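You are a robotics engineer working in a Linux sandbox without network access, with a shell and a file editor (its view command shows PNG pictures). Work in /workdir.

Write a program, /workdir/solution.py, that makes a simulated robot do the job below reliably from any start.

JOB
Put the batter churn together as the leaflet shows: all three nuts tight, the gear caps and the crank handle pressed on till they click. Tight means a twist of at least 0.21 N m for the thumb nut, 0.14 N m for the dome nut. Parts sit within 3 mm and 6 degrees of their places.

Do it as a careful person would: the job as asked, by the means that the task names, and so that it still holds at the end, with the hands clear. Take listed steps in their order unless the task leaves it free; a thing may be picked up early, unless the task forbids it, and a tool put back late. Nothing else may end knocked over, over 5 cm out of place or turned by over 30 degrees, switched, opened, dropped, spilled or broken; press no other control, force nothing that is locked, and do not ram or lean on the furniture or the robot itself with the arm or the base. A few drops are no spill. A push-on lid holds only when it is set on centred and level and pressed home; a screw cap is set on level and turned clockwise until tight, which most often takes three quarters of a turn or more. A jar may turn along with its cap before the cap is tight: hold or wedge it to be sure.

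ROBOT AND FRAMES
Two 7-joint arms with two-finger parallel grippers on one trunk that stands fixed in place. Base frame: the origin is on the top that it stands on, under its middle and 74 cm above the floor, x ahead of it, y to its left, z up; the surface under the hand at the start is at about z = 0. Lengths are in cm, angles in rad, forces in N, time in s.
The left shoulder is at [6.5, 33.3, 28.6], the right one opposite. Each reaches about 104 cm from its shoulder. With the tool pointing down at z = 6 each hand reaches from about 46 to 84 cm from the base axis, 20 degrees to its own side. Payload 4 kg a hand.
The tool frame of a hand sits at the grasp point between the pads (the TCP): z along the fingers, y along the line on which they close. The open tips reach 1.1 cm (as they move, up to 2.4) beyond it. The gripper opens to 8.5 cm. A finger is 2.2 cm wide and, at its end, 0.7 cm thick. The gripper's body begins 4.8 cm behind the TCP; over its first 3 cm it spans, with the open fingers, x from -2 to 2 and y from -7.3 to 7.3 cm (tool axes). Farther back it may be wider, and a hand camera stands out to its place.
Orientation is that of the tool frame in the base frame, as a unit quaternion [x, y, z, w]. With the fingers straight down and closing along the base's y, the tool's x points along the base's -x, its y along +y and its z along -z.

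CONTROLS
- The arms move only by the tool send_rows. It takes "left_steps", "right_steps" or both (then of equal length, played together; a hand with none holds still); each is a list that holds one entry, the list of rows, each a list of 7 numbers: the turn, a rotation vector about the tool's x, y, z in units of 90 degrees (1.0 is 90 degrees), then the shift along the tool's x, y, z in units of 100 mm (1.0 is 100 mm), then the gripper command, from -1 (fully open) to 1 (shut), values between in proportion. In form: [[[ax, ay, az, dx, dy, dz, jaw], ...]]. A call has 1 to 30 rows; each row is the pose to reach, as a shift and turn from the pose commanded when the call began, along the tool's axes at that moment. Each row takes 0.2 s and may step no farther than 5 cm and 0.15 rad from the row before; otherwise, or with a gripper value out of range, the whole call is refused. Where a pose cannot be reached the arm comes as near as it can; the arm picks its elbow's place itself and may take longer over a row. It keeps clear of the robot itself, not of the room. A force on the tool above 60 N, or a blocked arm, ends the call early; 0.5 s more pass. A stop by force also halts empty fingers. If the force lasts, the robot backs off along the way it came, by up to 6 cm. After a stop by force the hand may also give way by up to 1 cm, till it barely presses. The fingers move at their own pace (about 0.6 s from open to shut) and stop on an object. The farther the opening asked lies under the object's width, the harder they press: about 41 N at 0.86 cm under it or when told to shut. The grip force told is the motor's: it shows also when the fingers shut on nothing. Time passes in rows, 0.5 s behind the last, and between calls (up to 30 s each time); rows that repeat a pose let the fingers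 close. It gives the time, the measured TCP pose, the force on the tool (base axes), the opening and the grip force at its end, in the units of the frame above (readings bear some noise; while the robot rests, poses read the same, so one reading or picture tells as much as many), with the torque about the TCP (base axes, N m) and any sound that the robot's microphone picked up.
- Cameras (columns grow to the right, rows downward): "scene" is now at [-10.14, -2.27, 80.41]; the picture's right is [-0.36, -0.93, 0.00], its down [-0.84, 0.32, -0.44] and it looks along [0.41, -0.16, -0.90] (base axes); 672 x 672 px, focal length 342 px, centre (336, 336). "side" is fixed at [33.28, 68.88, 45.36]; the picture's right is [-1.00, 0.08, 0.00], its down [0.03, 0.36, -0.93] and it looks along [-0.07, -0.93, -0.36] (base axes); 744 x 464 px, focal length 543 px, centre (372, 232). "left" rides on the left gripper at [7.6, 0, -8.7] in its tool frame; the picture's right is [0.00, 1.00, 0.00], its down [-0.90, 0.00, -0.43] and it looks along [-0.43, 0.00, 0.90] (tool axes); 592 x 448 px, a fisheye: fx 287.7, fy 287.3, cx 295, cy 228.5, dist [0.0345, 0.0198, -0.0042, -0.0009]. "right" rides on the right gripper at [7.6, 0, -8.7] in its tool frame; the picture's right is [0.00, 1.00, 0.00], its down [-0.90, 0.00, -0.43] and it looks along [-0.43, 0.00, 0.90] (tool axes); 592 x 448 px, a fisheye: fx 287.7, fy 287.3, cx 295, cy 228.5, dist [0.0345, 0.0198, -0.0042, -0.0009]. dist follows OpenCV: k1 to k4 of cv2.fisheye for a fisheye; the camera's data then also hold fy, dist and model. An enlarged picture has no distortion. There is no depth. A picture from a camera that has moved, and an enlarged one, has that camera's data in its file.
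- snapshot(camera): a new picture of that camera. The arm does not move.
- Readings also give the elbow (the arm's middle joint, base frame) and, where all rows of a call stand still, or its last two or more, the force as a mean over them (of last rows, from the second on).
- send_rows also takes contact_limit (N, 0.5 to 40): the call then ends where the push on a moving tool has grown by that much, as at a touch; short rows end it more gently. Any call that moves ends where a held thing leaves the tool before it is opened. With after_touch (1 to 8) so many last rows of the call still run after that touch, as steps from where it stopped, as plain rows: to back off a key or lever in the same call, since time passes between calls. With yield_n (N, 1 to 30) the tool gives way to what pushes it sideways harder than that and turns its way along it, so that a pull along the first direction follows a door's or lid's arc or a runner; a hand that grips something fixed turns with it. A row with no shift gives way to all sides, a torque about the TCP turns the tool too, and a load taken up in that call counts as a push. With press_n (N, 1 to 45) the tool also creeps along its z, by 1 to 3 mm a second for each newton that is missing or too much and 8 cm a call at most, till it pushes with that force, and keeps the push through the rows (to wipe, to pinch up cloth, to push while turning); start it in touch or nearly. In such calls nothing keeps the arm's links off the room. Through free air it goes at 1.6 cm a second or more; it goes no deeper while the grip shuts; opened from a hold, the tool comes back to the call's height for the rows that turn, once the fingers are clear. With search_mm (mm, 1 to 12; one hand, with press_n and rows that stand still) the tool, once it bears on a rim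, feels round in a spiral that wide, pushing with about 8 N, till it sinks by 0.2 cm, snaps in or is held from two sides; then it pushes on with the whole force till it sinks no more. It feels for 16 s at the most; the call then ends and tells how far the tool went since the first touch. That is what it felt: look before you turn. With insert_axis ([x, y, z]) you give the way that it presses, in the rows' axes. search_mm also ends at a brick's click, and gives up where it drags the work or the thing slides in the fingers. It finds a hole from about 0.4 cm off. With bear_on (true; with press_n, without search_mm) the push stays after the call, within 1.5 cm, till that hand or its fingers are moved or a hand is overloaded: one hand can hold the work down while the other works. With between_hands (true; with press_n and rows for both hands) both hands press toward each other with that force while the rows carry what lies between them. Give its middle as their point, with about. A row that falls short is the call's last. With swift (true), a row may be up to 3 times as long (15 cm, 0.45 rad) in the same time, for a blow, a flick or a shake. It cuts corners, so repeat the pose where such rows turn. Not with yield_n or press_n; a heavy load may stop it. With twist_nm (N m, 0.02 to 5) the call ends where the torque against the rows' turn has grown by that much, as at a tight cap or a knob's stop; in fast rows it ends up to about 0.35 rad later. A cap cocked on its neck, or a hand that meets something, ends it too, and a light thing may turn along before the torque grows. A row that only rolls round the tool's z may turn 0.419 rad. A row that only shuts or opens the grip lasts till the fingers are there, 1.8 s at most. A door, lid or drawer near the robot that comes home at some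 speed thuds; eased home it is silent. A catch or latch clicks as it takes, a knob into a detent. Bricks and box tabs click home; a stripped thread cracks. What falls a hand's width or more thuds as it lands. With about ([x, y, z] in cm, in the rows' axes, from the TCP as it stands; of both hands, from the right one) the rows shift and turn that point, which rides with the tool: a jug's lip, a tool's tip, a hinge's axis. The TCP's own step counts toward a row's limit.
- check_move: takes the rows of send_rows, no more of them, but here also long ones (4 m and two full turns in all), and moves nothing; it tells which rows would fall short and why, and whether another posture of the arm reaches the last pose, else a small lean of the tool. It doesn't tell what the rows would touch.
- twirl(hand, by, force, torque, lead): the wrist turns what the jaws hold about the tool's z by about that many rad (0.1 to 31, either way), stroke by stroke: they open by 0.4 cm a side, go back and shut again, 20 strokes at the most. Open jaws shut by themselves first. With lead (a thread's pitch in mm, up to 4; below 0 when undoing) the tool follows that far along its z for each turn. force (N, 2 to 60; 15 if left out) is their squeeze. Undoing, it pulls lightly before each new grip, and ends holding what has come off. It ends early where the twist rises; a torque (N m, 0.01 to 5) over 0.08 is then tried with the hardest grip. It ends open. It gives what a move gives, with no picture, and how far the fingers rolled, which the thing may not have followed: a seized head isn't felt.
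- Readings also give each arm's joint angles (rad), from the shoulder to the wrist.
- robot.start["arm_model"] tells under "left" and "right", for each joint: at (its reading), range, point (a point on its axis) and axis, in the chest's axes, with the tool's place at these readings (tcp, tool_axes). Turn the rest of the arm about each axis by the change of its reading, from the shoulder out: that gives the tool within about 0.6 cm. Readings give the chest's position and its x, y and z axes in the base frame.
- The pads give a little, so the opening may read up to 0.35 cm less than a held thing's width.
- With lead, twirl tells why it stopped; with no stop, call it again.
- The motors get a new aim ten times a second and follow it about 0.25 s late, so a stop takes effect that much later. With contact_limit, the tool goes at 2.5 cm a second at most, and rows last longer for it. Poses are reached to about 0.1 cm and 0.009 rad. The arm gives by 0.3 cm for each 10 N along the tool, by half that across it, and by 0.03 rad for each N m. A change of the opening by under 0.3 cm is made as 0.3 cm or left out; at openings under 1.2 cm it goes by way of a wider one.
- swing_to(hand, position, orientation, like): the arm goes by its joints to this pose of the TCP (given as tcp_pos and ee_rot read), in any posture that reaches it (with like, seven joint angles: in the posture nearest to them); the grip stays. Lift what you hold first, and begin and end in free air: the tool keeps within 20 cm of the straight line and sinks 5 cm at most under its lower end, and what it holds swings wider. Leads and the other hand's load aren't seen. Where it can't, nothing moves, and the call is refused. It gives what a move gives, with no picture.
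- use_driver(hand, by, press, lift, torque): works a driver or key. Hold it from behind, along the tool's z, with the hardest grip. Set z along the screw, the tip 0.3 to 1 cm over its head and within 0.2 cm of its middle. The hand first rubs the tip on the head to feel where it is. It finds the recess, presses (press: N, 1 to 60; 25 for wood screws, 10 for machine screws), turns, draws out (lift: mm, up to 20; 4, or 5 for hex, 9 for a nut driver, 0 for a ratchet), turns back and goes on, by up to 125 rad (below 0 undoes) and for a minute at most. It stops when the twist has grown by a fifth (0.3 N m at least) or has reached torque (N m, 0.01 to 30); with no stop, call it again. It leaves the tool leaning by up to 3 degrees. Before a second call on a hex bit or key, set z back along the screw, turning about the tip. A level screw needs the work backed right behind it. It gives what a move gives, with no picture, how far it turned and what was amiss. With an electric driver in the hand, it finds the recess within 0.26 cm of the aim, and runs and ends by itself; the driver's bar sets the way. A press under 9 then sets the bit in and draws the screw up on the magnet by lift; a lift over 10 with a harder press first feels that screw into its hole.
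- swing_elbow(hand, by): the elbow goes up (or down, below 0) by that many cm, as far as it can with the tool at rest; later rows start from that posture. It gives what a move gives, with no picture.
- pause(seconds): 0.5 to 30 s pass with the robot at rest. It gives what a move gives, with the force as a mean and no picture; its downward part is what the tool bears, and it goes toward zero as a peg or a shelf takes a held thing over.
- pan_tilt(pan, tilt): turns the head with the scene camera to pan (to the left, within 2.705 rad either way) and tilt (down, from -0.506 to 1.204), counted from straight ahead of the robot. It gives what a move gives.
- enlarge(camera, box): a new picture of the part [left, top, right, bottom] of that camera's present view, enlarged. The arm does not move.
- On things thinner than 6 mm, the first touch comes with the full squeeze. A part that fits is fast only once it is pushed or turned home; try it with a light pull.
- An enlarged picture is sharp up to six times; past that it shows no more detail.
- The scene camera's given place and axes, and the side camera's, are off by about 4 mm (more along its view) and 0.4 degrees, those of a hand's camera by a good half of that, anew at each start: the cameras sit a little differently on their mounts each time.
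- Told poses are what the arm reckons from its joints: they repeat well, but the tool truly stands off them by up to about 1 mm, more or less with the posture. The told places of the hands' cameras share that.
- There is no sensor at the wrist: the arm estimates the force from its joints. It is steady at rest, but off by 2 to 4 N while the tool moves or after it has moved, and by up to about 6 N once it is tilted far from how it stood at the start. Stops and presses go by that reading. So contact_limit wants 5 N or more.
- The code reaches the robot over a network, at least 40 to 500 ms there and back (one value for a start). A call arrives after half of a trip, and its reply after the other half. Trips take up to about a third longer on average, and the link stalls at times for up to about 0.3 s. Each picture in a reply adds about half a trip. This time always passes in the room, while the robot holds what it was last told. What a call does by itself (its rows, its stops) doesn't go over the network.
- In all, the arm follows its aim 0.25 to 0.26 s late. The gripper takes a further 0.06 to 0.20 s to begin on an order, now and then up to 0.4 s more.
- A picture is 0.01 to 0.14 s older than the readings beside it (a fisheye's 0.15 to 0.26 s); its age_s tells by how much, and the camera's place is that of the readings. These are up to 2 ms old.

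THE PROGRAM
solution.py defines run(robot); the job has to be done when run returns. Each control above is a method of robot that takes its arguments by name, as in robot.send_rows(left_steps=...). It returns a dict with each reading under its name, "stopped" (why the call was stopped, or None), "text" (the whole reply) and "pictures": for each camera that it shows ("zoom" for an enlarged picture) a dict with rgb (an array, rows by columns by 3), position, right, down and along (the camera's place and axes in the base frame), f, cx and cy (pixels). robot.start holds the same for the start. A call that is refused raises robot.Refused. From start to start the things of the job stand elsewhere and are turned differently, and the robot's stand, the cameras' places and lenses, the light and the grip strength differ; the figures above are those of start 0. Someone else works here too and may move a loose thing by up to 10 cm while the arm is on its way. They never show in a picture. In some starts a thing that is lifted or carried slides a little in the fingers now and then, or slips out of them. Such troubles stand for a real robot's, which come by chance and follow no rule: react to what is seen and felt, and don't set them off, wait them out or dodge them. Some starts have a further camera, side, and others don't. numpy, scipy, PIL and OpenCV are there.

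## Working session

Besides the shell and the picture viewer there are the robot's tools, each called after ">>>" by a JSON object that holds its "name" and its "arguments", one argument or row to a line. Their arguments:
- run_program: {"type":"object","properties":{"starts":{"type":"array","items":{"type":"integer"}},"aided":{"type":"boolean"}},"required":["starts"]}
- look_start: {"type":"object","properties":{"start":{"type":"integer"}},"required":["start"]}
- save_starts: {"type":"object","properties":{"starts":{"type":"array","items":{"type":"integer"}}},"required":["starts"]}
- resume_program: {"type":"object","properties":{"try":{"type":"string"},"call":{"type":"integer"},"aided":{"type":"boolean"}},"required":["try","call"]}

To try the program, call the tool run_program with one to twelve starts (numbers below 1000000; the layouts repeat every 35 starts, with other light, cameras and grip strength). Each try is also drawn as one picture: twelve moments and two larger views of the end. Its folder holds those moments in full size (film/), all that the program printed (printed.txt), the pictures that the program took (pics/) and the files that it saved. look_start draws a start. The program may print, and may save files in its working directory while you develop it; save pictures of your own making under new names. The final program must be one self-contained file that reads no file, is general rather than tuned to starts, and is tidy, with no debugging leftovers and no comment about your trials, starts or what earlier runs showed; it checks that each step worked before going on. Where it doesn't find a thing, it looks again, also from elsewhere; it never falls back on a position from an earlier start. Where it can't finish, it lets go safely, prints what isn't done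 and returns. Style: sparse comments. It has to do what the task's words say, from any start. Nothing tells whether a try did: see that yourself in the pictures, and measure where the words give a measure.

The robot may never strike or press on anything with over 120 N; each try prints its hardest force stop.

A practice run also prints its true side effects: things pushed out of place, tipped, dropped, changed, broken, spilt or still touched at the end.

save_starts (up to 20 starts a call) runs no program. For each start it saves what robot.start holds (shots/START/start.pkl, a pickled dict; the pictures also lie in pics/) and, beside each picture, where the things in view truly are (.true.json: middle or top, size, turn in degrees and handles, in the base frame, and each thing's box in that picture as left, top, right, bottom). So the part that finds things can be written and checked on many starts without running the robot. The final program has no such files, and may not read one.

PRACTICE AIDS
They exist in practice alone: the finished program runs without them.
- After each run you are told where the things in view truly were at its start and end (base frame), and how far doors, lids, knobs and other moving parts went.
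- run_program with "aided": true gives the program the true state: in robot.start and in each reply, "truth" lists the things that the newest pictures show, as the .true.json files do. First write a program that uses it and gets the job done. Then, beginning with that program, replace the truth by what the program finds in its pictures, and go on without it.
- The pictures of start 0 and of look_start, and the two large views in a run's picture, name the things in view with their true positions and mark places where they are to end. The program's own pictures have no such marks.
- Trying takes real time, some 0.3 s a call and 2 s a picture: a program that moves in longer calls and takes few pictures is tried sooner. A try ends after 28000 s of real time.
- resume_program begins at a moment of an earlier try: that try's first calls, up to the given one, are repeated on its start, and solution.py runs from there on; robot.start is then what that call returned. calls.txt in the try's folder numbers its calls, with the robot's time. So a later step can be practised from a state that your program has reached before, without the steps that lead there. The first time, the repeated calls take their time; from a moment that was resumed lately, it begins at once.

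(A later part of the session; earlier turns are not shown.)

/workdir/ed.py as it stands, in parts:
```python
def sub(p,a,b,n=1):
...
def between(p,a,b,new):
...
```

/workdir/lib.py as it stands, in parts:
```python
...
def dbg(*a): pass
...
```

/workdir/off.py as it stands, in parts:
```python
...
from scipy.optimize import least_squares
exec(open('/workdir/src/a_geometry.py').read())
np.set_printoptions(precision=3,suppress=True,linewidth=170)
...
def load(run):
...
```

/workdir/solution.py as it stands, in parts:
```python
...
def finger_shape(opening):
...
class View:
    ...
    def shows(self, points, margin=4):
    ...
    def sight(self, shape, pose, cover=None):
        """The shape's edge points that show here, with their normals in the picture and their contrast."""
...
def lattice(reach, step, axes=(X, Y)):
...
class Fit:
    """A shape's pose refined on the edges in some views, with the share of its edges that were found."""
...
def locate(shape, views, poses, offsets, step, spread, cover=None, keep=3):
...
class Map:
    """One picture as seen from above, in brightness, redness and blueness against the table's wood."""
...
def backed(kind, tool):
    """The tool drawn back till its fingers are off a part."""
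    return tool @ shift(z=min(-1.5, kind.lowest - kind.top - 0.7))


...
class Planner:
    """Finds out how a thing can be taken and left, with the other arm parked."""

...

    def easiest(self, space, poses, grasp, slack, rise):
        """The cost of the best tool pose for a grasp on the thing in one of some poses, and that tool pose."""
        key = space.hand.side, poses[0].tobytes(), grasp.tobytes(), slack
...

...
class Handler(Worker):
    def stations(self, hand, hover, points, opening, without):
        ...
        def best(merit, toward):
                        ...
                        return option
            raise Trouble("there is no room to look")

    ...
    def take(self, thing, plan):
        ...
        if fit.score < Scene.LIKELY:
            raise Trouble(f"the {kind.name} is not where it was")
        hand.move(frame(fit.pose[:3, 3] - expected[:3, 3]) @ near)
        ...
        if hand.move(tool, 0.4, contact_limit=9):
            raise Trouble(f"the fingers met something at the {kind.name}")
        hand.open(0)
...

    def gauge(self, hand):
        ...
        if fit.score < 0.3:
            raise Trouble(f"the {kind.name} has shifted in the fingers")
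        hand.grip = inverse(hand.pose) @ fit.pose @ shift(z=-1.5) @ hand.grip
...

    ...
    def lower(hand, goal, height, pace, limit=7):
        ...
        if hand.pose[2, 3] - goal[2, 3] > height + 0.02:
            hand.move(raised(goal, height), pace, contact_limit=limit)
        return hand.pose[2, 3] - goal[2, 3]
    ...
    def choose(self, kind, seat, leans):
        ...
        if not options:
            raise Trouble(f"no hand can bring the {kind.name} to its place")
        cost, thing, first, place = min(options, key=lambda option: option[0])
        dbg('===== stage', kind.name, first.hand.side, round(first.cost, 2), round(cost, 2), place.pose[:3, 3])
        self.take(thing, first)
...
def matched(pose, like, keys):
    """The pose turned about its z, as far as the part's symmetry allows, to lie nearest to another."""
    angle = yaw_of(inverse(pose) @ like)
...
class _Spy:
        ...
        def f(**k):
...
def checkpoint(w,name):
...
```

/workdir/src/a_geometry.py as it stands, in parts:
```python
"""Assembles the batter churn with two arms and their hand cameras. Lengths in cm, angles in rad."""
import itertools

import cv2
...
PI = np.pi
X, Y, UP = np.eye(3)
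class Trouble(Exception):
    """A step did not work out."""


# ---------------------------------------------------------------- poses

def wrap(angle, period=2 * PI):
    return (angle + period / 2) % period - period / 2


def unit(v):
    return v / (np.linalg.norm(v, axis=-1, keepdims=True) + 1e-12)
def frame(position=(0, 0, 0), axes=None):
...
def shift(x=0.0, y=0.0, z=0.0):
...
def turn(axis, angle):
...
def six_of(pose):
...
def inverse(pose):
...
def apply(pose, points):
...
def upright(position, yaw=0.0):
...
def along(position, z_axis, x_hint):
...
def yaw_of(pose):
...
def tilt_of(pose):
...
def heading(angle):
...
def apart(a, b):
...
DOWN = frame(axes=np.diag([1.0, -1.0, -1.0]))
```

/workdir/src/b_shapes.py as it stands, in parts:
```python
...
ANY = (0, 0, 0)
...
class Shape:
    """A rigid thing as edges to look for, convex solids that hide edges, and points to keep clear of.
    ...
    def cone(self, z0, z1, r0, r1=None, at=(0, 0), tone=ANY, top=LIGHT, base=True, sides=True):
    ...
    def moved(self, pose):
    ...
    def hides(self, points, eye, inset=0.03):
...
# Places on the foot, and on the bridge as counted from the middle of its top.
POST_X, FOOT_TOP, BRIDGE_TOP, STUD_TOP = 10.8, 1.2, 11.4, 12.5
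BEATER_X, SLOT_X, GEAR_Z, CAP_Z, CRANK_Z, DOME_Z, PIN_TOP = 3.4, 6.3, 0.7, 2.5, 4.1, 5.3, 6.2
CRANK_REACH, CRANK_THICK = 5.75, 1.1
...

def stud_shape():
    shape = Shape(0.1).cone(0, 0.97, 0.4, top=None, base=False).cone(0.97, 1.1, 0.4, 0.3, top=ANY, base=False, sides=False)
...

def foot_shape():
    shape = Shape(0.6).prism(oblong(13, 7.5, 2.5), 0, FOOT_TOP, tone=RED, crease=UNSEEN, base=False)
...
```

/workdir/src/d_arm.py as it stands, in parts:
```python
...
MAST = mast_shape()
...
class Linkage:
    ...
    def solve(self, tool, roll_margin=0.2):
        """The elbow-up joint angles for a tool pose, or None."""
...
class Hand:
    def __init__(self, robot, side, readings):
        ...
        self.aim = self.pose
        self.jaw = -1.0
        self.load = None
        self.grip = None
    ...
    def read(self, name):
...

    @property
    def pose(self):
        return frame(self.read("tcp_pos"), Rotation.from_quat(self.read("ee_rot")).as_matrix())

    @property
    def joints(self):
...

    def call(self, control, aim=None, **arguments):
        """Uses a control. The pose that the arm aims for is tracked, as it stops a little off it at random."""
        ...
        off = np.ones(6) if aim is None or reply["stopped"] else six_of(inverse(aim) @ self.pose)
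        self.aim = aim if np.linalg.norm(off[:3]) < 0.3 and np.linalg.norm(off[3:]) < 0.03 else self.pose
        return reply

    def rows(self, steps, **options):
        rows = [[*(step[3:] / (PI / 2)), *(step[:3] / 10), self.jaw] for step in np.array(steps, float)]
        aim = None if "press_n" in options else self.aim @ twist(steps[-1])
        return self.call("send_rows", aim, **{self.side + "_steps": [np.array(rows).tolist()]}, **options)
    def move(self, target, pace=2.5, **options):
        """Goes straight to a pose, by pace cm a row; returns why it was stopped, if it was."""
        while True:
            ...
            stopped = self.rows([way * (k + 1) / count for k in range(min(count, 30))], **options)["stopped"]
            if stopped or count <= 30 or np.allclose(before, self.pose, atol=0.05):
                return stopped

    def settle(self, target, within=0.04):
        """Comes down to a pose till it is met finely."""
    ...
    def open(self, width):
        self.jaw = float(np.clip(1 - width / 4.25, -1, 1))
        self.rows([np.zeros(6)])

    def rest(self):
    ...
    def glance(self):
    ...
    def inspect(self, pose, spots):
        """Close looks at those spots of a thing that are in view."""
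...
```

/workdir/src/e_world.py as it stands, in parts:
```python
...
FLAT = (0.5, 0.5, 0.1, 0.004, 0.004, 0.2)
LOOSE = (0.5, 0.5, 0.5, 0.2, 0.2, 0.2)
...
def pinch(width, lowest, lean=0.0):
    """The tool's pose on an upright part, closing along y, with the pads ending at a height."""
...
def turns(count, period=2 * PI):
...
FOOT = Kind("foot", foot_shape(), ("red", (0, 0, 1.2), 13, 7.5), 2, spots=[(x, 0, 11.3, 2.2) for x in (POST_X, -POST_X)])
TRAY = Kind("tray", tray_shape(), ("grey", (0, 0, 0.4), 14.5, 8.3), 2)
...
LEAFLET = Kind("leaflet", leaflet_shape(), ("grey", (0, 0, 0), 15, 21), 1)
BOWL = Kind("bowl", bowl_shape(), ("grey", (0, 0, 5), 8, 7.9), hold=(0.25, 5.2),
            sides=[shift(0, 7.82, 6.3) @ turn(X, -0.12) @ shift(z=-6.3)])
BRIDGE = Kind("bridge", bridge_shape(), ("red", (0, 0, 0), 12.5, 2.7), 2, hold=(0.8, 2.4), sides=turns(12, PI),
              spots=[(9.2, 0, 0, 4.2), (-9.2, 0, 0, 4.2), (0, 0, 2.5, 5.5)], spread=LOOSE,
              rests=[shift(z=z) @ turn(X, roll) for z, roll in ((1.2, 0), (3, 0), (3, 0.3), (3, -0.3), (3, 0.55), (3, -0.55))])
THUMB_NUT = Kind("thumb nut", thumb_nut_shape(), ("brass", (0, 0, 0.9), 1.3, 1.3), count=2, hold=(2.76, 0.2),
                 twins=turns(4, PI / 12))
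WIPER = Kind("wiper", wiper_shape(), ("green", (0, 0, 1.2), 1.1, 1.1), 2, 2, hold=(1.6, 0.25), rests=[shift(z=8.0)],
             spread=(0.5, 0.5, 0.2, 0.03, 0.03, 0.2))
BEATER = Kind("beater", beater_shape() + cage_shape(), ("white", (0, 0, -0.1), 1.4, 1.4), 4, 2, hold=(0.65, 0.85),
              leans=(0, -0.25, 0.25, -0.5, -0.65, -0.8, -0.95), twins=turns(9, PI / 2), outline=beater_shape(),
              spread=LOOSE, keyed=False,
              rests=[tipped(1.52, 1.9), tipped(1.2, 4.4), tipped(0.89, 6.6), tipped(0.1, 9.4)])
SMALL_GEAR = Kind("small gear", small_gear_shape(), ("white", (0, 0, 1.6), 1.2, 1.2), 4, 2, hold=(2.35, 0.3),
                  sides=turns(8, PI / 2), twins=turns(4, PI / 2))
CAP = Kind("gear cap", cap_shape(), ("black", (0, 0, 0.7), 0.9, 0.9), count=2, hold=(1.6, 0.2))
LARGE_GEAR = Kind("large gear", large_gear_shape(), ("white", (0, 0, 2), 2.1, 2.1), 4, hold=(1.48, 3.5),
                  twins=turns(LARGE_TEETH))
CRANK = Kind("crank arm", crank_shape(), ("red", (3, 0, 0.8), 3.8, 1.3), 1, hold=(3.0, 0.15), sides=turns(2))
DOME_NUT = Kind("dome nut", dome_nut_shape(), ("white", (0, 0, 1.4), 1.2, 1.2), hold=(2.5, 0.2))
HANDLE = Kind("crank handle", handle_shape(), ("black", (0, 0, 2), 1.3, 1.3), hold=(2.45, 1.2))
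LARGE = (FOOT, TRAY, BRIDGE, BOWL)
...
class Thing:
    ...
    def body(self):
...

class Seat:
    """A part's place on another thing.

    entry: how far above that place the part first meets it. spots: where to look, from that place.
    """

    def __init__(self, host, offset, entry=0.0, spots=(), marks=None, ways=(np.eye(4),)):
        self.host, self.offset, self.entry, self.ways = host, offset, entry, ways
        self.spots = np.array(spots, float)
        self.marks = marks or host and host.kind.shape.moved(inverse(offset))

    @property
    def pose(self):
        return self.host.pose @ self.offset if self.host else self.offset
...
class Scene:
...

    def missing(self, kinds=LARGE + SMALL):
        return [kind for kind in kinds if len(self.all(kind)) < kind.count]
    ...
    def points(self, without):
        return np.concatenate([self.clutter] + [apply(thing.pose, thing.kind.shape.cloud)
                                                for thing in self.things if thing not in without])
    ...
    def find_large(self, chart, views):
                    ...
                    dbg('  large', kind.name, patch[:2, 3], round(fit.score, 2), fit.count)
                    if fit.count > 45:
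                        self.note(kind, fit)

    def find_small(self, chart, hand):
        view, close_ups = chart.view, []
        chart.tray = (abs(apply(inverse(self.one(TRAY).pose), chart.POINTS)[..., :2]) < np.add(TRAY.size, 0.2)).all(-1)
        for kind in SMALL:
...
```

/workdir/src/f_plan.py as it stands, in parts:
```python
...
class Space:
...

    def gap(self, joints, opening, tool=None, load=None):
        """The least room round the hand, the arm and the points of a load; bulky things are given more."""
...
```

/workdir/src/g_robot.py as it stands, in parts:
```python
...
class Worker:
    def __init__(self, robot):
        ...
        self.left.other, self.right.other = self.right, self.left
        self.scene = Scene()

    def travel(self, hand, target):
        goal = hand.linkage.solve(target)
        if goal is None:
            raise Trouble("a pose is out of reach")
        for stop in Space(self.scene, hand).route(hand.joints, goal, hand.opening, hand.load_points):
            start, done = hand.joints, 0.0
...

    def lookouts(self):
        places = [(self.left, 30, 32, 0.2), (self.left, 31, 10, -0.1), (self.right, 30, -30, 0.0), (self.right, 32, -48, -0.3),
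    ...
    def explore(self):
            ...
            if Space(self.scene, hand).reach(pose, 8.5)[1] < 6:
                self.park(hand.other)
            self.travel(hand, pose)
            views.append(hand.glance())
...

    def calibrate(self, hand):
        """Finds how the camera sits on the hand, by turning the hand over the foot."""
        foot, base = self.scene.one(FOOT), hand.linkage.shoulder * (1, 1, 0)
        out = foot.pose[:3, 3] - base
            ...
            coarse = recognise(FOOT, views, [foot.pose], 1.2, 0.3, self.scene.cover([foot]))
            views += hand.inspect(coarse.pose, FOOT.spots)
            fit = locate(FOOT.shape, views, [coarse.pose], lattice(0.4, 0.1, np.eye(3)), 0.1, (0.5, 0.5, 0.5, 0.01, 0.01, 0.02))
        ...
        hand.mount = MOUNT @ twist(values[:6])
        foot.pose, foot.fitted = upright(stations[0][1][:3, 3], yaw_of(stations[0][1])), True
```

View /workdir/pics/m.png

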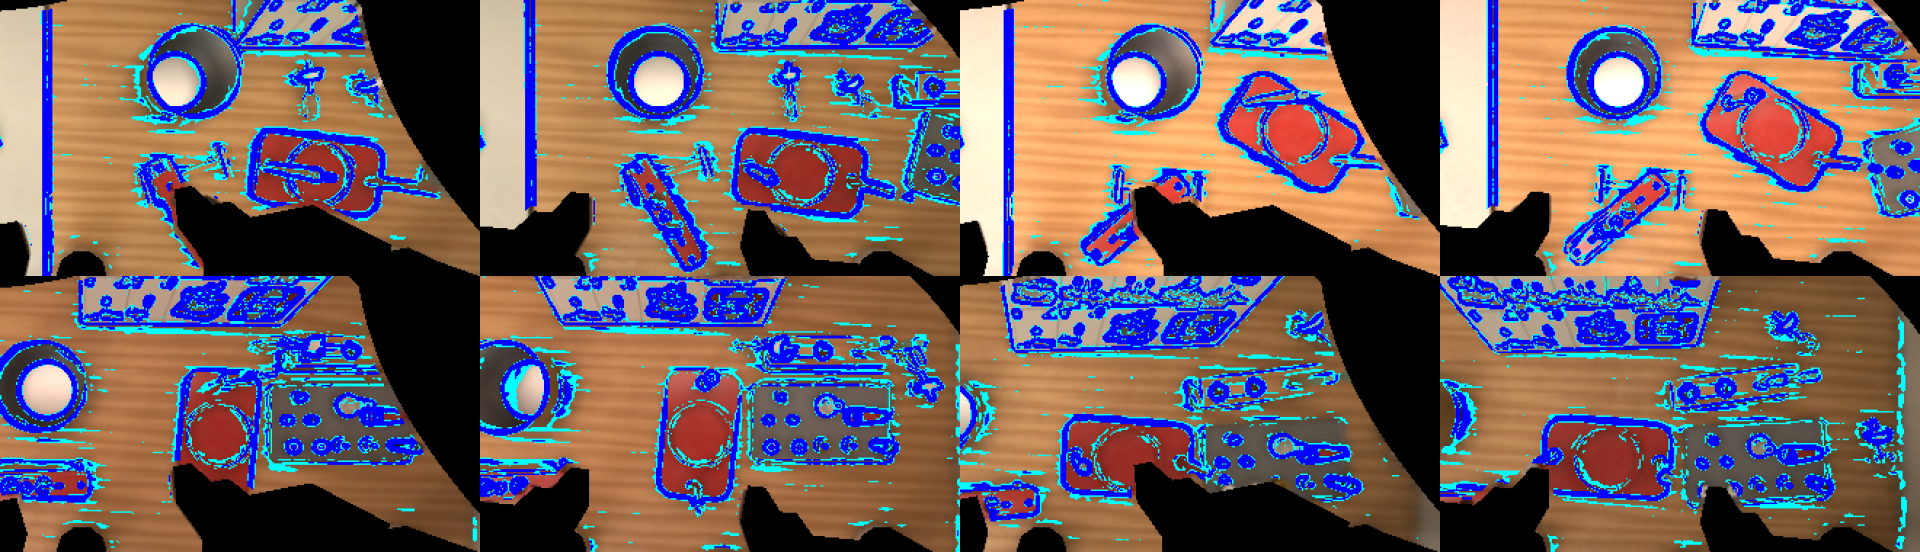

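```bash
cd /workdir && cp -r src src_bak1 && cat > src/h_job.py <<'E'


# ---------------------------------------------------------------- picking and placing

APPROACH_SLACK, RELEASE_SLACK, HOME = 1.7, 0.9, 0.28
OFFSETS = np.array([(x, y, z) for x, y, _ in lattice(7, 3.5) if np.hypot(x, y) < 8 for z in (0, 1.5, 3, 5.5, 8.5, 12)])
STILL = np.zeros((8, 6))

Plan = collections.namedtuple("Plan", "cost hand thing grasp")


def raised(pose, height):
    return shift(z=height) @ pose


def backed(kind, tool):
    """The tool drawn back till its fingers are off a part."""
    return tool @ shift(z=min(-1.5, kind.lowest - kind.top - 0.7))


def matched(pose, like, keys):
    """The pose turned about its z, as far as the part's symmetry allows, to lie nearest to another."""
    angle = yaw_of(inverse(pose) @ like)
    return pose @ turn(UP, angle - wrap(angle, 2 * PI / keys) if keys else angle)


def differs(a, b, distance, angle):
    change = six_of(inverse(a) @ b)
    return np.linalg.norm(change[:3]) > distance or np.linalg.norm(change[3:]) > angle


class Planner:
    """Finds out how a thing can be taken and left, with the other arm parked."""

    def __init__(self, worker, thing):
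        self.thing, self.kind, self.known, self.chance = thing, thing.kind, {}, worker.chance
        self.spaces = {hand: Space(worker.scene, hand, [thing], hand.other.linkage.solve(worker.parking(hand.other)))
                       for hand in worker.hands}

    def easiest(self, hand, poses, grasp, slack, rise):
        """The cost of the best tool pose for a grasp on the thing in one of some poses, and that tool pose."""
        key = hand.side, poses[0].tobytes(), grasp.tobytes(), slack
        if key in self.known:
            return self.known[key]
        space, options, opening, best = self.spaces[hand], [], self.kind.width + slack, (np.inf, None)
        for pose, twin in itertools.product(poses, self.kind.symmetries):
            tool = pose @ twin @ grasp
            joints = hand.linkage.solve(tool, 0.35) if tool[2, 2] < -0.25 else None
            if joints is not None:
                lean = PI - tilt_of(tool)
                cost = 1.2 * lean + 0.6 * lean ** 2 + 3 * tool[2, 1] ** 2 + 0.12 * joints[6] ** 2 + 0.1 * joints[4] ** 2
                options.append((cost + self.chance(), tool, joints))
        for cost, tool, joints in sorted(options, key=lambda option: option[0]):
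            if cost >= best[0]:
                break
            gap = space.gap(joints, opening, tool)
            for pose in (backed(self.kind, tool), raised(tool, rise)):
                if gap > 0.1:
                    gap = min(gap, space.reach(pose, opening)[1])
            cost += 3 * max(0, 1.0 - gap) ** 2 + 12 * max(0, 0.4 - gap)
            if gap > 0.1 and cost < best[0]:
                best = cost, tool
        self.known[key] = best
        return best

    def leaving(self, hand, grasp, seat):
        return self.easiest(hand, [seat.pose @ way for way in seat.ways], grasp, RELEASE_SLACK, seat.entry + 3)

    def plan(self, pose, seat, leans):
        """The best way to take the thing from a pose to a seat (or just to grip it), if there is one."""
        kind, best = self.kind, None
        level = pose if kind.keys or tilt_of(pose) < 0.3 else along(pose[:3, 3], pose[:3, 2], UP)
        rise = next(iter(self.spaces.values())).way_out(apply(pose, kind.shape.cloud))
        for lean, hand, side in itertools.product(leans, self.spaces, kind.sides):
            if best and best.cost < 1.2 * abs(lean) * (1 + pose[2, 2]):
                continue
            grasp = side @ pinch(kind.width, kind.lowest, lean)
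            cost, tool = self.easiest(hand, [level], grasp, APPROACH_SLACK, rise)
            if tool is not None:
                cost += 0.5 * (lean < 0) + (self.leaving(hand, grasp, seat)[0] if seat else 0)
                if cost < (best.cost if best else np.inf):
                    best = Plan(cost, hand, self.thing, inverse(pose) @ tool)
        return best


class Handler(Worker):
    def stations(self, hand, hover, points, opening, without, height):
        """A far tool pose, about that much over the hover, and a near one, from which the points show in two directions."""
        space, cover, middle = Space(self.scene, hand), self.scene.cover(without, points.mean(0)), points.mean(0)
        screen = finger_shape(opening) + (hand.load.kind.shape.moved(hand.grip) if hand.load else Shape())
        eye, options = hand.mount[:3, 3], []
        for offset in OFFSETS:
            pose = frame(offset) @ hover
            local = apply(inverse(pose), points)
            seen = hand.lens.shows(local, 25) & ~screen.hides(local, eye, -0.1) & ~cover.hides(points, apply(pose, eye))
            options.append((seen.mean() + 0.3 * self.chance(), offset, unit(apply(pose, eye) - middle), pose))

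        def best(merit, toward):
            for option in sorted(options, key=lambda option: merit(*option[:3]), reverse=True):
                if space.reach(option[3], opening, hand.load_points)[1] > 0.5 or not option[1].any():
                    if space.straight(option[3], toward, opening, hand.load_points) > least:
                        return option
            raise Trouble("there is no room to look")

        least = min(0.3, space.reach(hover, opening, hand.load_points)[1] - 0.1)
        near = best(lambda seen, offset, sight: seen - 0.035 * np.linalg.norm(offset), hover)
        far = best(lambda seen, offset, sight: seen + min(np.arccos(min(1, sight @ near[2])), 0.6) + 0.3 * sight[2]
                   + 0.12 * min(offset[2], height) - 0.015 * np.linalg.norm(offset), near[3])
        return far[3], near[3]

    def approach(self, plan):
        """Looks at a thing from two places and brings the open fingers round it; returns the pose meant for the tool."""
        hand, thing, kind = plan.hand, plan.thing, plan.thing.kind
        expected, opening = thing.pose, kind.width + APPROACH_SLACK
        self.park(hand.other)
        far, near = self.stations(hand, backed(kind, expected @ plan.grasp), apply(expected, kind.outline.edges[::4, 0]),
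                                  opening, [thing], 5.5)
        hand.open(opening)
        self.travel(hand, far)
        if thing.fitted and self.track(hand):
            raise Trouble("the churn has moved")
        cover, level = self.scene.cover([thing], thing.middle), kind.spread is FLAT and tilt_of(expected) < 0.05
        views = hand.inspect(expected, kind.spots + (0, 0, 0, 0.8))
        fit = recognise(kind, views, [expected], 1.2, 0.2, cover)
        dbg('far', kind.name, views and views[0].n, round(fit.score, 2), fit.count, six_of(inverse(expected) @ fit.pose))
        if fit.score < Scene.LIKELY:
            raise Lost(thing, "is not where it was")
        if differs(expected, matched(fit.pose, expected, kind.keys), 1.0, 0.25):
            thing.pose = fit.pose
            raise Trouble(f"the {kind.name} has moved")
        hand.move(frame(fit.pose[:3, 3] - expected[:3, 3]) @ near)
        views += hand.inspect(fit.pose, kind.spots)
        height = self.scene.floor(fit.pose[:3, 3]) if expected[2, 3] < 1 else expected[2, 3]
        prior = upright((*fit.pose[:2, 3], height), yaw_of(fit.pose)) if level else fit.pose
        fit = Fit(kind.shape, views, fit.pose, FLAT if level else LOOSE, 0.3, cover, prior)
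        dbg('near', views[-1].n, round(fit.score, 2), fit.count, fit.pose[:3, 3], 'tilt', round(tilt_of(fit.pose), 3))
        if fit.score < Scene.LIKELY:
            raise Lost(thing, "is not where it was")
        thing.pose = fit.pose
        tool = matched(fit.pose, expected, kind.keys) @ plan.grasp
        hand.move(backed(kind, tool))
        if hand.move(tool, 0.4, contact_limit=9):
            raise Trouble(f"the fingers met something at the {kind.name}")
        return tool

    def take(self, plan):
        hand, thing, tool = plan.hand, plan.thing, self.approach(plan)
        hand.open(0)
        dbg('grip', hand.opening)
        if abs(hand.opening - thing.kind.width) > min(0.45, 0.6 * thing.kind.width):
            raise Trouble(f"the {thing.kind.name} is not rightly in the fingers")
        hand.load, hand.grip = thing, shift(y=-(inverse(hand.pose) @ tool)[1, 3]) @ inverse(hand.pose) @ thing.pose
        self.lift(hand)
        self.gauge(hand)

    def lift(self, hand):
        if hand.move(raised(hand.aim, Space(self.scene, hand).way_out(apply(hand.pose, hand.load_points))), 0.5, contact_limit=20):
            raise Trouble(f"the {hand.load.kind.name} is caught")

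    @staticmethod
    def gauge(hand):
        """Measures how the load sits in the fingers; a change is believed only where it fits clearly better."""
        kind, pads = hand.load.kind, hand.pose @ shift(z=1.5)
        views = hand.inspect(hand.pose @ hand.grip, kind.spots + (0, 0, 0, 0.3))
        shape = kind.shape.moved(shift(z=-1.5) @ hand.grip)
        fits = [Fit(shape, views, pads, (0.01, 0.03, 0.005, 0.003, 0.002, 0.01), 0.1),
                Fit(shape, views, pads, (0.1, 0.06, 0.02, 0.02, 0.03, 0.04), 0.25),
                locate(shape, views, [pads @ turn(Y, pitch) for pitch in np.linspace(-0.4, 0.4, 21)],
                       lattice(1.0, 0.1, (pads[:3, 0], pads[:3, 2])), 0.1, (0.15, 0.06, 0.1, 0.02, 0.05, 0.04), keep=5)]
        fit = fits[np.argmax([fit.score - doubt for fit, doubt in zip(fits, (0, 0.04, 0.14))])]
        dbg('held', views[0].n, [round(f.score, 2) for f in fits], fits.index(fit), six_of(inverse(pads) @ fit.pose) * 10)
        if fit.score < 0.3:
            raise Trouble(f"the {kind.name} has shifted in the fingers")
        hand.grip = inverse(hand.pose) @ fit.pose @ shift(z=-1.5) @ hand.grip

    def track(self, hand):
        """Checks where the churn stands now; returns whether it has moved."""
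        foot, view = self.scene.one(FOOT), hand.glance()
        parts = [thing for thing in self.scene.things if thing.fitted]
        large = [thing for thing in parts if thing.kind in LARGE]
        shape = sum((thing.body for thing in parts if thing in large or thing.kind is THUMB_NUT), Shape()).moved(inverse(foot.pose))
        for thing in parts:
            shape.solids += [] if thing in large else thing.body.moved(inverse(foot.pose)).solids
        if hand.load:
            view.screen = view.screen + hand.load.kind.shape.moved(hand.pose @ hand.grip)
        spread = (0.5, 0.5, 0.05, 0.002, 0.002, 0.05)
        fit = Fit(shape, [view], foot.pose, spread, 0.5)
        if fit.score < 0.45:
            poses = [frame(spot) @ foot.pose @ turn(UP, yaw) for spot in lattice(8, 8) for yaw in np.arange(-PI / 2, PI / 2, 0.08)]
            fit = max(fit, locate(shape, [view], poses, lattice(4, 0.5), 0.5, spread, keep=5), key=lambda fit: fit.score)
        dbg('track', view.n, round(fit.score, 2), fit.count, six_of(inverse(foot.pose) @ fit.pose) * 10)
        if fit.score < 0.33:
            raise Trouble("the churn does not show")
        before = foot.pose
        motion = upright((*fit.pose[:2, 3], before[2, 3]), yaw_of(fit.pose)) @ inverse(before)
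        for thing in parts:
            thing.pose = motion @ thing.pose
        return differs(before, foot.pose, 0.5, 0.04)

    def respin(self, hand, thing):
        """Measures how a fitted part that spins freely stands now; returns whether it has turned."""
        kind, before = thing.kind, thing.pose
        views = hand.inspect(before, kind.spots)
        poses = [before @ turn(UP, yaw) for yaw in np.arange(-1, 1, 1 / 40) * PI / kind.folds]
        fit = locate(kind.shape, views, poses, lattice(0.2, 0.1), 0.1, (0.1, 0.1, 0.03, 0.02, 0.05, 0.05),
                     self.scene.cover([thing, hand.load]) + hand.load.kind.shape.moved(hand.pose @ hand.grip))
        dbg('respin', views and views[0].n, round(fit.score, 2), fit.count, six_of(inverse(before) @ fit.pose) * 10)
        if fit.score > 0.3:
            thing.pose = frame(before[:3, 3], fit.pose[:3, :3]) if kind is CRANK else upright(before[:3, 3], yaw_of(fit.pose))
        return differs(before, thing.pose, 1, 0.15)

    def line_up(self, hand, seat):
        """Brings the load over its seat; returns the load's pose once seated."""
        thing, kind = hand.load, hand.load.kind
        marks = seat.marks.edges[:, 0]
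        marks = marks[(np.linalg.norm(marks[:, None] - seat.spots[:, :3], axis=-1) < 0.7 * seat.spots[:, 3]).any(1)]
        top = max(part.pose[2, 3] + part.kind.top for part in self.scene.things if part.fitted)
        for _ in range(4):
            before, goal = seat.pose, Planner(self, thing).leaving(hand, inverse(hand.grip), seat)[1]
            if goal is None:
                break
            sitting, hover = inverse(before) @ goal @ hand.grip, raised(goal, seat.entry + 0.6)
            far, near = self.stations(hand, hover, apply(before, marks[::len(marks) // 40 + 1]), hand.opening,
                                      [thing, seat.host], max(3, top + 1.5 - apply(hover, hand.load_points)[:, 2].min()))
            self.travel(hand, far)
            if self.track(hand) or seat.host.kind in SMALL and self.respin(hand, seat.host):
                continue
            place = seat.pose
            views = hand.inspect(place, seat.spots)
            hand.move(frame(place[:3, 3] - before[:3, 3]) @ near, 1.5)
            views += hand.inspect(place, seat.spots)
            for view in views:
                view.screen = view.screen + kind.shape.moved(view.tool @ hand.grip)
            fit = locate(seat.marks, views, [place], lattice(0.42, 0.06), 0.06, (0.3, 0.3, 0.08, 0.002, 0.002, 0.05),
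                         self.scene.cover([thing, seat.host], place[:3, 3]))
            dbg('seat', views[0].n, round(fit.score, 2), fit.count, six_of(inverse(place) @ fit.pose) * 10)
            if fit.score < 0.33:
                continue
            seated, grip = fit.pose @ sitting, hand.grip
            hand.move(raised(seated @ inverse(grip), seat.entry + 0.6), 1.0)
            self.gauge(hand)
            if not differs(inverse(grip), inverse(hand.grip), 0.3, 0.06):
                hand.settle(raised(seated @ inverse(hand.grip), seat.entry + 0.35))
                return seated
        raise Trouble(f"the {kind.name} cannot be brought over its place")

    @staticmethod
    def lower(hand, goal, height, pace, limit=7):
        """Goes straight down to a height over the goal; returns whether it touched something before."""
        return hand.pose[2, 3] > goal[2, 3] + height + 0.05 and bool(hand.move(raised(goal, height), pace, contact_limit=limit))

    def insert(self, hand, goal, seat):
        """Lowers the load into its seat, feeling for the way in if it is held up; returns whether it is home."""
        hand.heard, down = "", (-goal[2, :3]).tolist()
        legs = [(seat.entry - 1.2, 0.09), (1.5, 0.35)] * (seat.entry > 3) + [(-0.3, 0.09)]
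        any(self.lower(hand, goal, height, pace) for height, pace in legs)
        dbg('lowered', round(hand.pose[2, 3] - goal[2, 3], 2), (hand.pose - goal)[:2, 3] * 10)
        for _ in range(2):
            height = hand.pose[2, 3] - goal[2, 3]
            if height > seat.play:
                hand.rows(STILL, press_n=10, search_mm=3, insert_axis=down)
                dbg('searched', round(hand.pose[2, 3] - goal[2, 3], 2), (hand.pose - goal)[:2, 3] * 10)
                if hand.pose[2, 3] - goal[2, 3] > height - 0.15:
                    break
        if hand.pose[2, 3] - goal[2, 3] > seat.play:
            return False
        for force in (16, 25, 36) * seat.clicks:
            if not hand.clicked:
                hand.rows(STILL, press_n=force, insert_axis=down)
        return hand.clicked or not seat.clicks

    @staticmethod
    def let_go(hand):
        thing, hand.load = hand.load, None
        thing.pose = hand.pose @ hand.grip
        hand.open(thing.kind.width + RELEASE_SLACK)
        hand.move(backed(thing.kind, hand.aim) @ shift(z=-1), 0.8)

    def confirm(self, hand, thing, seated):
        """Looks whether a part sits as meant; if not, notes how it does sit."""
        kind, cover = thing.kind, self.scene.cover([thing], thing.middle)
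        views = hand.inspect(seated, kind.spots)
        tries = [seated @ turn(UP, yaw) @ turn(Y, sag) for yaw in (0, -0.1, 0.1) for sag in (0, 0.1)[:1 + (kind is CRANK)]]
        fit = max((Fit(kind.shape, views, pose, (0.06, 0.06, 0.2, 0.02, 0.02, 0.06), 0.3, cover) for pose in tries),
                  key=lambda fit: fit.score)
        dbg('confirm', views[0].n, round(fit.score, 2), fit.count, six_of(inverse(seated) @ fit.pose) * 10, fit.pose[:3, 3])
        if fit.score > 0.33 and np.linalg.norm((fit.pose - seated)[:3, 3]) < 0.33 and tilt_of(fit.pose) < 0.14:
            return fit.pose
        tries = [raised(seated, z) @ turn(heading(k * PI / 4), tilt) for z in np.arange(0, 2.5, 0.4)
                 for k, tilt in [(0, 0), *itertools.product(range(8), (0.1, 0.25))]]
        thing.pose = locate(kind.shape, views, tries, lattice(0.6, 0.2), 0.2, LOOSE, cover, 6).pose
        raise Trouble(f"the {kind.name} does not sit in its place")

    def bare_places(self, thing):
        """Seats on the bare table, the handiest first."""
        kind, (far, right) = thing.kind, self.scene.walls
        others = cKDTree(np.r_[self.scene.points([thing]), self.scene.clutter][:, :2])
        spots = lattice(60, 3) + (36, 0, 0)
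        spots = spots[(spots[:, 0] > 17) & (spots[:, 0] < far - 8) & (abs(spots[:, 1] - right - 60) < 50)]
        room = others.query(spots[:, :2])[0] - kind.radius
        tray = self.scene.one(TRAY)
        if tray:
            room[(abs(apply(inverse(tray.pose), spots)[:, :2]) < TRAY.size).all(1)] = 0
        order = np.argsort(np.linalg.norm(spots - (thing.middle + (38, 0, 0)) / 2, axis=1) - 3 * np.minimum(room, 8))
        for spot in spots[order][room[order] > 2][:60:2]:
            for way in turns(2 if kind.rest[2, 2] > 0.9 else 8):
                yield Seat(None, frame(spot - apply(way @ kind.rest, kind.middle) * (1, 1, 0)) @ way @ kind.rest)

    def set_down(self, hand, places=()):
        """Lays the load on the table: at one of these places, or else wherever there is room."""
        planner = Planner(self, hand.load)
        for place in itertools.chain(places, self.bare_places(hand.load)):
            goal = planner.leaving(hand, inverse(hand.grip), place)[1]
            if goal is None or cKDTree(self.scene.clutter).query(place.pose[:3, 3])[0] < 3:
                continue
            goal = raised(goal, -apply(goal, hand.load_points)[:, 2].min())
            self.travel(hand, raised(goal, 3.5))
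            self.lower(hand, goal, 1.5, 0.4) or self.lower(hand, goal, -0.15, 0.1, 6)
            if hand.pose[2, 3] - goal[2, 3] < 0.7:
                return self.let_go(hand)
            self.scene.clutter = np.r_[self.scene.clutter, apply(goal, hand.load_points)]
            self.lift(hand)
        raise Trouble(f"there is no room to put the {hand.load.kind.name} down")

    def choose(self, kind, seat):
        """A plan for a loose thing of the kind; it is first moved if no hand can do it in one go."""
        planners = [Planner(self, thing) for thing in self.scene.loose(kind)]
        plans = [plan for plan in (planner.plan(planner.thing.pose, seat, kind.leans) for planner in planners) if plan]
        if plans:
            return min(plans, key=lambda plan: plan.cost)
        options = []
        for planner in planners:
            for place in self.bare_places(planner.thing):
                second = planner.plan(place.pose, seat, kind.leans)
                first = second and planner.plan(planner.thing.pose, place, kind.leans + (-1.5,))
                if first:
                    options.append((first.cost + second.cost, first, place))
                    if len(options) % 6 == 0:
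                        break
        if not options:
            raise Trouble(f"no hand can bring the {kind.name} to its place")
        cost, first, place = min(options, key=lambda option: option[0])
        dbg('===== stage', kind.name, first.hand.side, round(first.cost, 2), round(cost, 2), first.thing.middle, place.pose[:3, 3])
        self.take(first)
        self.set_down(first.hand, [place])
        plan = Planner(self, first.thing).plan(first.thing.pose, seat, kind.leans)
        if not plan:
            raise Trouble(f"the {kind.name} lies awkwardly")
        return plan

    def fit(self, kind, seat):
        """Takes a part and puts it into its seat."""
        if not self.scene.loose(kind):
            self.explore(kind)
        plan = self.choose(kind, seat)
        hand, thing = plan.hand, plan.thing
        dbg('=====', kind.name, hand.side, round(plan.cost, 2), 'lean', round(PI - tilt_of(plan.grasp), 2), thing.middle)
        self.take(plan)
        for _ in range(3):
            seated = self.line_up(hand, seat)
            if self.insert(hand, seated @ inverse(hand.grip), seat):
                break
            self.lift(hand)
        else:
            raise Trouble(f"the {kind.name} does not go home")
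        self.let_go(hand)
        found = seated if seat.clicks else self.confirm(hand, thing, seated)
        thing.pose = upright((*(found if kind is BRIDGE else seat.pose)[:2, 3], seat.pose[2, 3]), yaw_of(found))
        thing.fitted, thing.score = True, 1.0
        return thing
E
cat > src/i_run.py <<'E'


# ---------------------------------------------------------------- the job

TRIES = 7
THREAD_PITCH_MM = 1.5


class Assembler(Handler):
    def clear_hands(self):
        """After a mishap: puts down what is held and gets the fingers out of the things."""
        for hand in self.hands:
            if hand.load:
                self.lift(hand)
                self.set_down(hand)
            elif Space(self.scene, hand).gap(hand.joints, hand.opening) < 1.5:
                hand.open(max(hand.opening, hand.spread))
                hand.move(hand.aim @ shift(z=-4.5), 0.5, contact_limit=15)

    def persist(self, step, *arguments):
        """Does a step, setting things right and trying again when it goes wrong."""
        lost = None
        for self.failures in range(TRIES):
            try:
                if self.failures:
                    self.clear_hands()
                if lost:
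                    self.search(lost)
                    lost = None
                return step(*arguments)
            except Trouble as trouble:
                print(f"Trouble: {trouble}")
                dbg('TROUBLE', trouble)
                lost = trouble.thing if isinstance(trouble, Lost) and not trouble.thing.fitted else lost
        raise Trouble(f"it went wrong {TRIES} times")

    def tighten(self, nut, height, torque):
        """Runs a nut down its thread to that height and tightens it."""
        kind = nut.kind
        plan = Planner(self, nut).plan(nut.pose, None, (0,))
        if not plan:
            raise Trouble(f"no hand reaches the {kind.name} from above")
        dbg('===== tighten', plan.hand.side, round(plan.cost, 2))
        hand, place = plan.hand, nut.pose
        lowest = self.approach(plan)[2, 3] - nut.pose[2, 3] + height
        tight, rolled = False, 0.0
        while not tight and rolled < 55:
            reply = hand.call("twirl", hand=hand.side, by=31, force=15, torque=torque, lead=THREAD_PITCH_MM)
            tight, rolled = "torque asked" in (reply["stopped"] or ""), rolled + max(reply.get("fingers rolled", 0), 5)
            if reply["stopped"] and not tight:
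                break
            if not tight and hand.pose[2, 3] < lowest:
                hand.move(raised(hand.pose, lowest - hand.pose[2, 3] + 0.1))
        hand.move(backed(kind, hand.aim) @ shift(z=-1), 0.8)
        seated = upright((*nut.pose[:2, 3], height), yaw_of(nut.pose))
        tries = [raised(seated, z) @ twin for z in np.arange(0, 1, 0.1) for twin in kind.twins or [np.eye(4)]]
        fit = locate(kind.shape, hand.inspect(seated, kind.spots), tries, np.zeros((1, 3)), 0.08,
                     (0.03, 0.03, 0.2, 0.01, 0.01, 0.1), self.scene.cover([nut]))
        dbg('tightened', tight, round(rolled, 1), round(fit.score, 2), (fit.pose - seated)[:3, 3] * 10)
        nut.pose = upright((*place[:2, 3], max(height, fit.pose[2, 3])), yaw_of(fit.pose))
        if not tight or fit.score > 0.33 and fit.pose[2, 3] > height + HOME:
            raise Trouble(f"the {kind.name} is not tight on its seat")

    def put(self, kind, host, offset, entry, spots, **options):
        self.persist(lambda: None)
        part = self.persist(self.fit, kind, Seat(host, offset, entry, spots, **options))
        checkpoint(self, kind.name.replace(' ', '') + str(sum(t.fitted for t in self.scene.all(kind))))
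        return part

    def screw_on(self, kind, bridge, x, z, thread, marks, torque):
        nut = self.put(kind, bridge, shift(x, 0, z + thread), 0.35, [(0, 0, -0.2, 1.8)],
                       marks=marks.moved(shift(z=-thread)), play=0.17)
        self.persist(self.tighten, nut, bridge.pose[2, 3] + z, torque)
        checkpoint(self, 'tight' + str(sum(t.fitted for t in self.scene.all(kind))) + kind.name[0])

    def assemble(self):
        """Follows the leaflet, telling each step when it is done."""
        self.draw_back()
        self.persist(self.explore, FOOT)
        for hand in (self.right, self.left):
            self.persist(self.calibrate, hand)
        foot = self.scene.one(FOOT)
        foot.fitted = True
        checkpoint(self, 'calib')
        yield "foot"
        self.put(BOWL, foot, shift(z=BOWL_Z), 1.0, FOOT.spots - (0, 0, BOWL_Z, 0))
        yield "bowl"
        bridge = self.put(BRIDGE, foot, shift(z=BRIDGE_TOP), 2.3, FOOT.spots - (0, 0, BRIDGE_TOP, 0))
        yield "bridge"
        for x in (POST_X, -POST_X):
            self.screw_on(THUMB_NUT, bridge, x, 0, 0.8, stud_shape(), 0.3)
        yield "thumb nuts"
        for x in (SLOT_X, -SLOT_X):
            self.put(WIPER, bridge, shift(x), 7.4, [(0, 0, 0, 3)])
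        yield "wipers"
        beaters = [self.put(BEATER, bridge, shift(x), 8.85, [(0, 0, 0, 3.2)]) for x in (BEATER_X, -BEATER_X)]
        yield "beaters"
        for beater in beaters:
            self.put(SMALL_GEAR, beater, shift(z=GEAR_Z), 2.45, [(0, 0, 1.2, 2.8)])
        yield "small gears"
        for beater in beaters:
            self.put(CAP, beater, shift(z=CAP_Z), 0.65, [(0, 0, 0.3, 1.8)], clicks=True)
        yield "gear caps"
        gear = self.put(LARGE_GEAR, bridge, shift(z=GEAR_Z), 5.5, [(0, 0, 4.5, 2.5), (0, 0, 0, 2.5)])
        yield "large gear"
        lengthwise = [way for way in turns(4) if abs((inverse(bridge.pose) @ gear.pose @ way)[0, 0]) > 0.7]
        crank = self.put(CRANK, gear, shift(z=CRANK_Z - GEAR_Z), 2.1, [(0, 0, 0.5, 3.2)], ways=lengthwise)
        yield "crank arm"
        self.screw_on(DOME_NUT, bridge, 0, DOME_Z, 0.6, spindle_tip_shape(), 0.2)
        yield "dome nut"
        self.put(HANDLE, crank, shift(CRANK_REACH, 0, CRANK_THICK), 1.4, [(0, 0, 0.7, 2.0)], clicks=True)
        yield "crank handle"

    def withdraw(self):
        self.persist(self.clear_hands)
        for hand in self.hands:
            self.persist(self.park, hand)


STEPS = ["foot", "bowl", "bridge", "thumb nuts", "wipers", "beaters", "small gears", "gear caps", "large gear",
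         "crank arm", "dome nut", "crank handle"]


def run(robot):
    assembler, done = Assembler(robot), []
    try:
        for step in assembler.assemble():
            done.append(step)
        print("The churn is assembled.")
    except Trouble as trouble:
        print(f"Stopped, as {trouble}. Not done: {', '.join(step for step in STEPS if step not in done)}.")
    try:
        assembler.withdraw()
    except Trouble:
        print("The hands could not be parked.")
E
python - <<'E'
from ed import *
sub('i_run.py',"        self.persist(lambda: None)\n","")
sub('a_geometry.py',"import itertools\n","import collections\nimport itertools\n")
sub('a_geometry.py','''    """A step did not work out."""
''','''    """A step did not work out."""


class Lost(Trouble):
    """A thing has to be looked for."""

    def __init__(self, thing, how):
        super().__init__(f"the {thing.kind.name} {how}")
        self.thing = thing
''')
sub('b_shapes.py',"POST_X, FOOT_TOP, BRIDGE_TOP, STUD_TOP = 10.8, 1.2, 11.4, 12.5","POST_X, FOOT_TOP, BOWL_Z, BRIDGE_TOP, STUD_TOP = 10.8, 1.2, 1.4, 11.4, 12.5")
between('b_shapes.py','def stud_shape','def foot_shape','''def pin_shape(radius, length, chamfer):
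    shape = Shape(0.1).cone(0, length - 1.3 * chamfer, radius, top=None, base=False)
    return shape.cone(length - 1.3 * chamfer, length, radius, radius - chamfer, top=ANY, base=False, sides=False)


def stud_shape():
    return pin_shape(0.4, STUD_TOP - BRIDGE_TOP, 0.1)


def spindle_tip_shape():
    return pin_shape(0.3, PIN_TOP - DOME_Z, 0.1)


''')
sub('d_arm.py',"        self.jaw = -1.0\n","        self.jaw, self.spread = -1.0, 8.5\n")
sub('d_arm.py',"        self.jaw = float(np.clip(1 - width / 4.25, -1, 1))\n","        self.jaw, self.spread = float(np.clip(1 - width / 4.25, -1, 1)), width or self.spread\n")
sub('d_arm.py',"""    def call(self""","""    @property
    def clicked(self):
        return "snap" in self.heard or "click" in self.heard

    def call(self""")
sub('d_arm.py',"""else self.pose
        return reply""","""else self.pose
        if self.load and self.opening < 0.5 * self.load.kind.width:
            thing, self.load = self.load, None
            thing.pose = self.pose @ self.grip
            raise Lost(thing, "has slipped out of the fingers")
        return reply""")
sub('d_arm.py','''        """Goes straight to a pose, by pace cm a row; returns why it was stopped, if it was."""''','''        """Goes straight to a pose, by pace cm a row; with a contact limit, returns whether that ended it."""''')
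sub('d_arm.py',"""            if stopped or count <= 30""","""            if stopped and not options:
                raise Trouble("the hand was stopped on its way")
            if stopped or count <= 30""")
sub('d_arm.py',"                return stopped\n","                return bool(stopped)\n")
sub('h_job.py',"bool(hand.move(raised(goal, height), pace, contact_limit=limit))","hand.move(raised(goal, height), pace, contact_limit=limit)")
between('e_world.py','class Seat','    @property\n    def pose(self):\n        return self.host','''class Seat:
    """A part's place on another thing, or on the table.

    entry: how far above that place the part first meets it. spots: where to look, from that place.
    ways: the turns in which it may go there. play: how far above that place it counts as home.
    """

    def __init__(self, host, offset, entry=0.0, spots=(), marks=None, ways=(np.eye(4),), play=0.3, clicks=False):
        self.host, self.offset, self.entry, self.ways, self.play, self.clicks = host, offset, entry, ways, play, clicks
        self.spots = np.array(spots, float)
        self.marks = marks or host and host.kind.shape.moved(inverse(offset))

''')
sub('e_world.py',"np.concatenate([self.clutter] + [apply","np.concatenate([MAST.cloud[:1]] + [apply")
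sub('e_world.py',"""    def missing(""","""    def loose(self, kind):
        return [thing for thing in self.all(kind) if not thing.fitted]

    def missing(""")
sub('e_world.py',"""                    if fit.count > 45:
                        self.note(kind, fit)
""","""                    if fit.count > 45:
                        self.note(kind, fit)
        if self.loose(BRIDGE) and len(self.clutter) == 1:
            around = lattice(16, 2)
            self.clutter = around[np.linalg.norm(around, axis=1) < 16.5] + self.one(BRIDGE).middle * (1, 1, 0)
""")
sub('f_plan.py',"    def gap(self","""    def way_out(self, points):
        \"\"\"How far these points have to rise to be clear of what is round them.\"\"\"
        around = cKDTree(points[:, :2]).query(self.things[:, :2], distance_upper_bound=1.5)[0] < 1.5
        return max(4.5, self.things[around, 2].max(initial=0) + 1.5 - points[:, 2].min())

    def gap(self""")
sub('g_robot.py',"""        self.scene = Scene()
""","""        self.scene = Scene()
        self.failures, self.dice = 0, np.random.default_rng(0)

    def chance(self):
        \"\"\"A random cost, so that a step that has failed is next tried in another way.\"\"\"
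        return 0.4 * min(self.failures, 3) * self.dice.random()
""")
between('g_robot.py','    def lookouts','    def calibrate','''    def lookouts(self, place):
        """Poses from which to look over the table; those round a place come first."""
        places = [(self.left, 30, 32, 0.2), (self.left, 31, 10, -0.1), (self.right, 30, -30, 0.0), (self.right, 32, -48, -0.3),
                  (self.right, 30, -29, 1.4), (self.right, 44, -30, -0.2), (self.right, 46, -58, 0.3), (self.right, 18, -60, -1.4),
                  (self.right, 30, -14, 2.4), (self.left, 30, 46, -1.0), (self.left, 30, 12, -2.4), (self.left, 42, 34, 0.5)]
        if place is not None:
            hand = min(self.hands, key=lambda hand: abs(apart(hand.linkage.shoulder, place) - 38) + 0.3 * apart(hand.pose[:3, 3], place))
            bearing = np.arctan2(*(place - hand.linkage.shoulder)[1::-1])
            places = ([(hand, *(place - 7 * heading(bearing + yaw))[:2], bearing + yaw) for yaw in (0, 1.6, -1.6)]
                      + sorted(places, key=lambda lookout: apart(lookout[1:3], place)))
        for hand, x, y, yaw in places:
            for z in (34, 29, 25):
                pose = upright((x, y, z), yaw) @ DOWN @ turn(Y, 0.25)
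                if Space(self.scene, hand, other_joints=hand.other.linkage.solve(self.parking(hand.other))).reach(pose, 8.5)[1] > 1:
                    yield hand, pose
                    break

    def explore(self, kind, place=None):
        """Looks over the table from one place after another till all things are known, or at least one of this kind."""
        views, scene = [], self.scene
        for hand, pose in self.lookouts(place):
            if place is not None or Space(scene, hand).reach(pose, 8.5)[1] < 6:
                self.park(hand.other)
            self.travel(hand, pose)
            if hand.opening < 8:
                hand.open(8.5)
            views.append(hand.glance())
            chart = Map(views[-1])
            scene.find_large(chart, views)
            if scene.one(TRAY):
                scene.find_small(chart, hand)
            doubtful = [thing for thing in scene.things if thing.kind in SMALL and thing.score < Scene.SURE]
            dbg('vantage', len(views), 'missing', [k.name for k in scene.missing()], 'doubtful', [t.kind.name for t in doubtful])
            if scene.right_wall and not scene.missing() and (not doubtful or len(views) > 4):
                return
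        if not scene.loose(kind):
            raise Trouble(f"no {kind.name} is to be seen")

    def search(self, lost):
        """Forgets the loose things round a lost one and finds them anew."""
        self.scene.stale = [thing for thing in self.scene.things if not thing.fitted and thing.kind is not LEAFLET
                            and apart(thing.middle, lost.middle) < 14 + thing.kind.radius]
        self.scene.things = [thing for thing in self.scene.things if thing not in self.scene.stale]
        self.explore(lost.kind, lost.middle)

''')
sub('g_robot.py',"self.scene.stale = [","stale = [")
sub('g_robot.py',"""thing.kind is not LEAFLET
                            and apart""","""thing.kind is not LEAFLET
                 and apart""")
sub('g_robot.py',"not in self.scene.stale]","not in stale]")
sub('g_robot.py',"""        foot, base = self.scene.one(FOOT), hand""","""        self.park(hand.other)
        foot, base = self.scene.one(FOOT), hand""")
sub('g_robot.py',"""            views += hand.inspect(coarse.pose, FOOT.spots)""","""            if coarse.score < 0.3:
                raise Lost(foot, "is not where it was")
            views += hand.inspect(coarse.pose, FOOT.spots)""")
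sub('g_robot.py',"foot.pose, foot.fitted = upright(stations[0][1][:3, 3], yaw_of(stations[0][1])), True","foot.pose = upright(stations[0][1][:3, 3], yaw_of(stations[0][1]))")
E
sed -i 's/\[a-h\]/[a-i]/' build.sh lib.py; rm -f src/x_survey.py; sh build.sh; python -m pyflakes solution.py 2>/dev/null | head; python -c "
exec(open('lib.py').read())"
```

```text
(no output)
```

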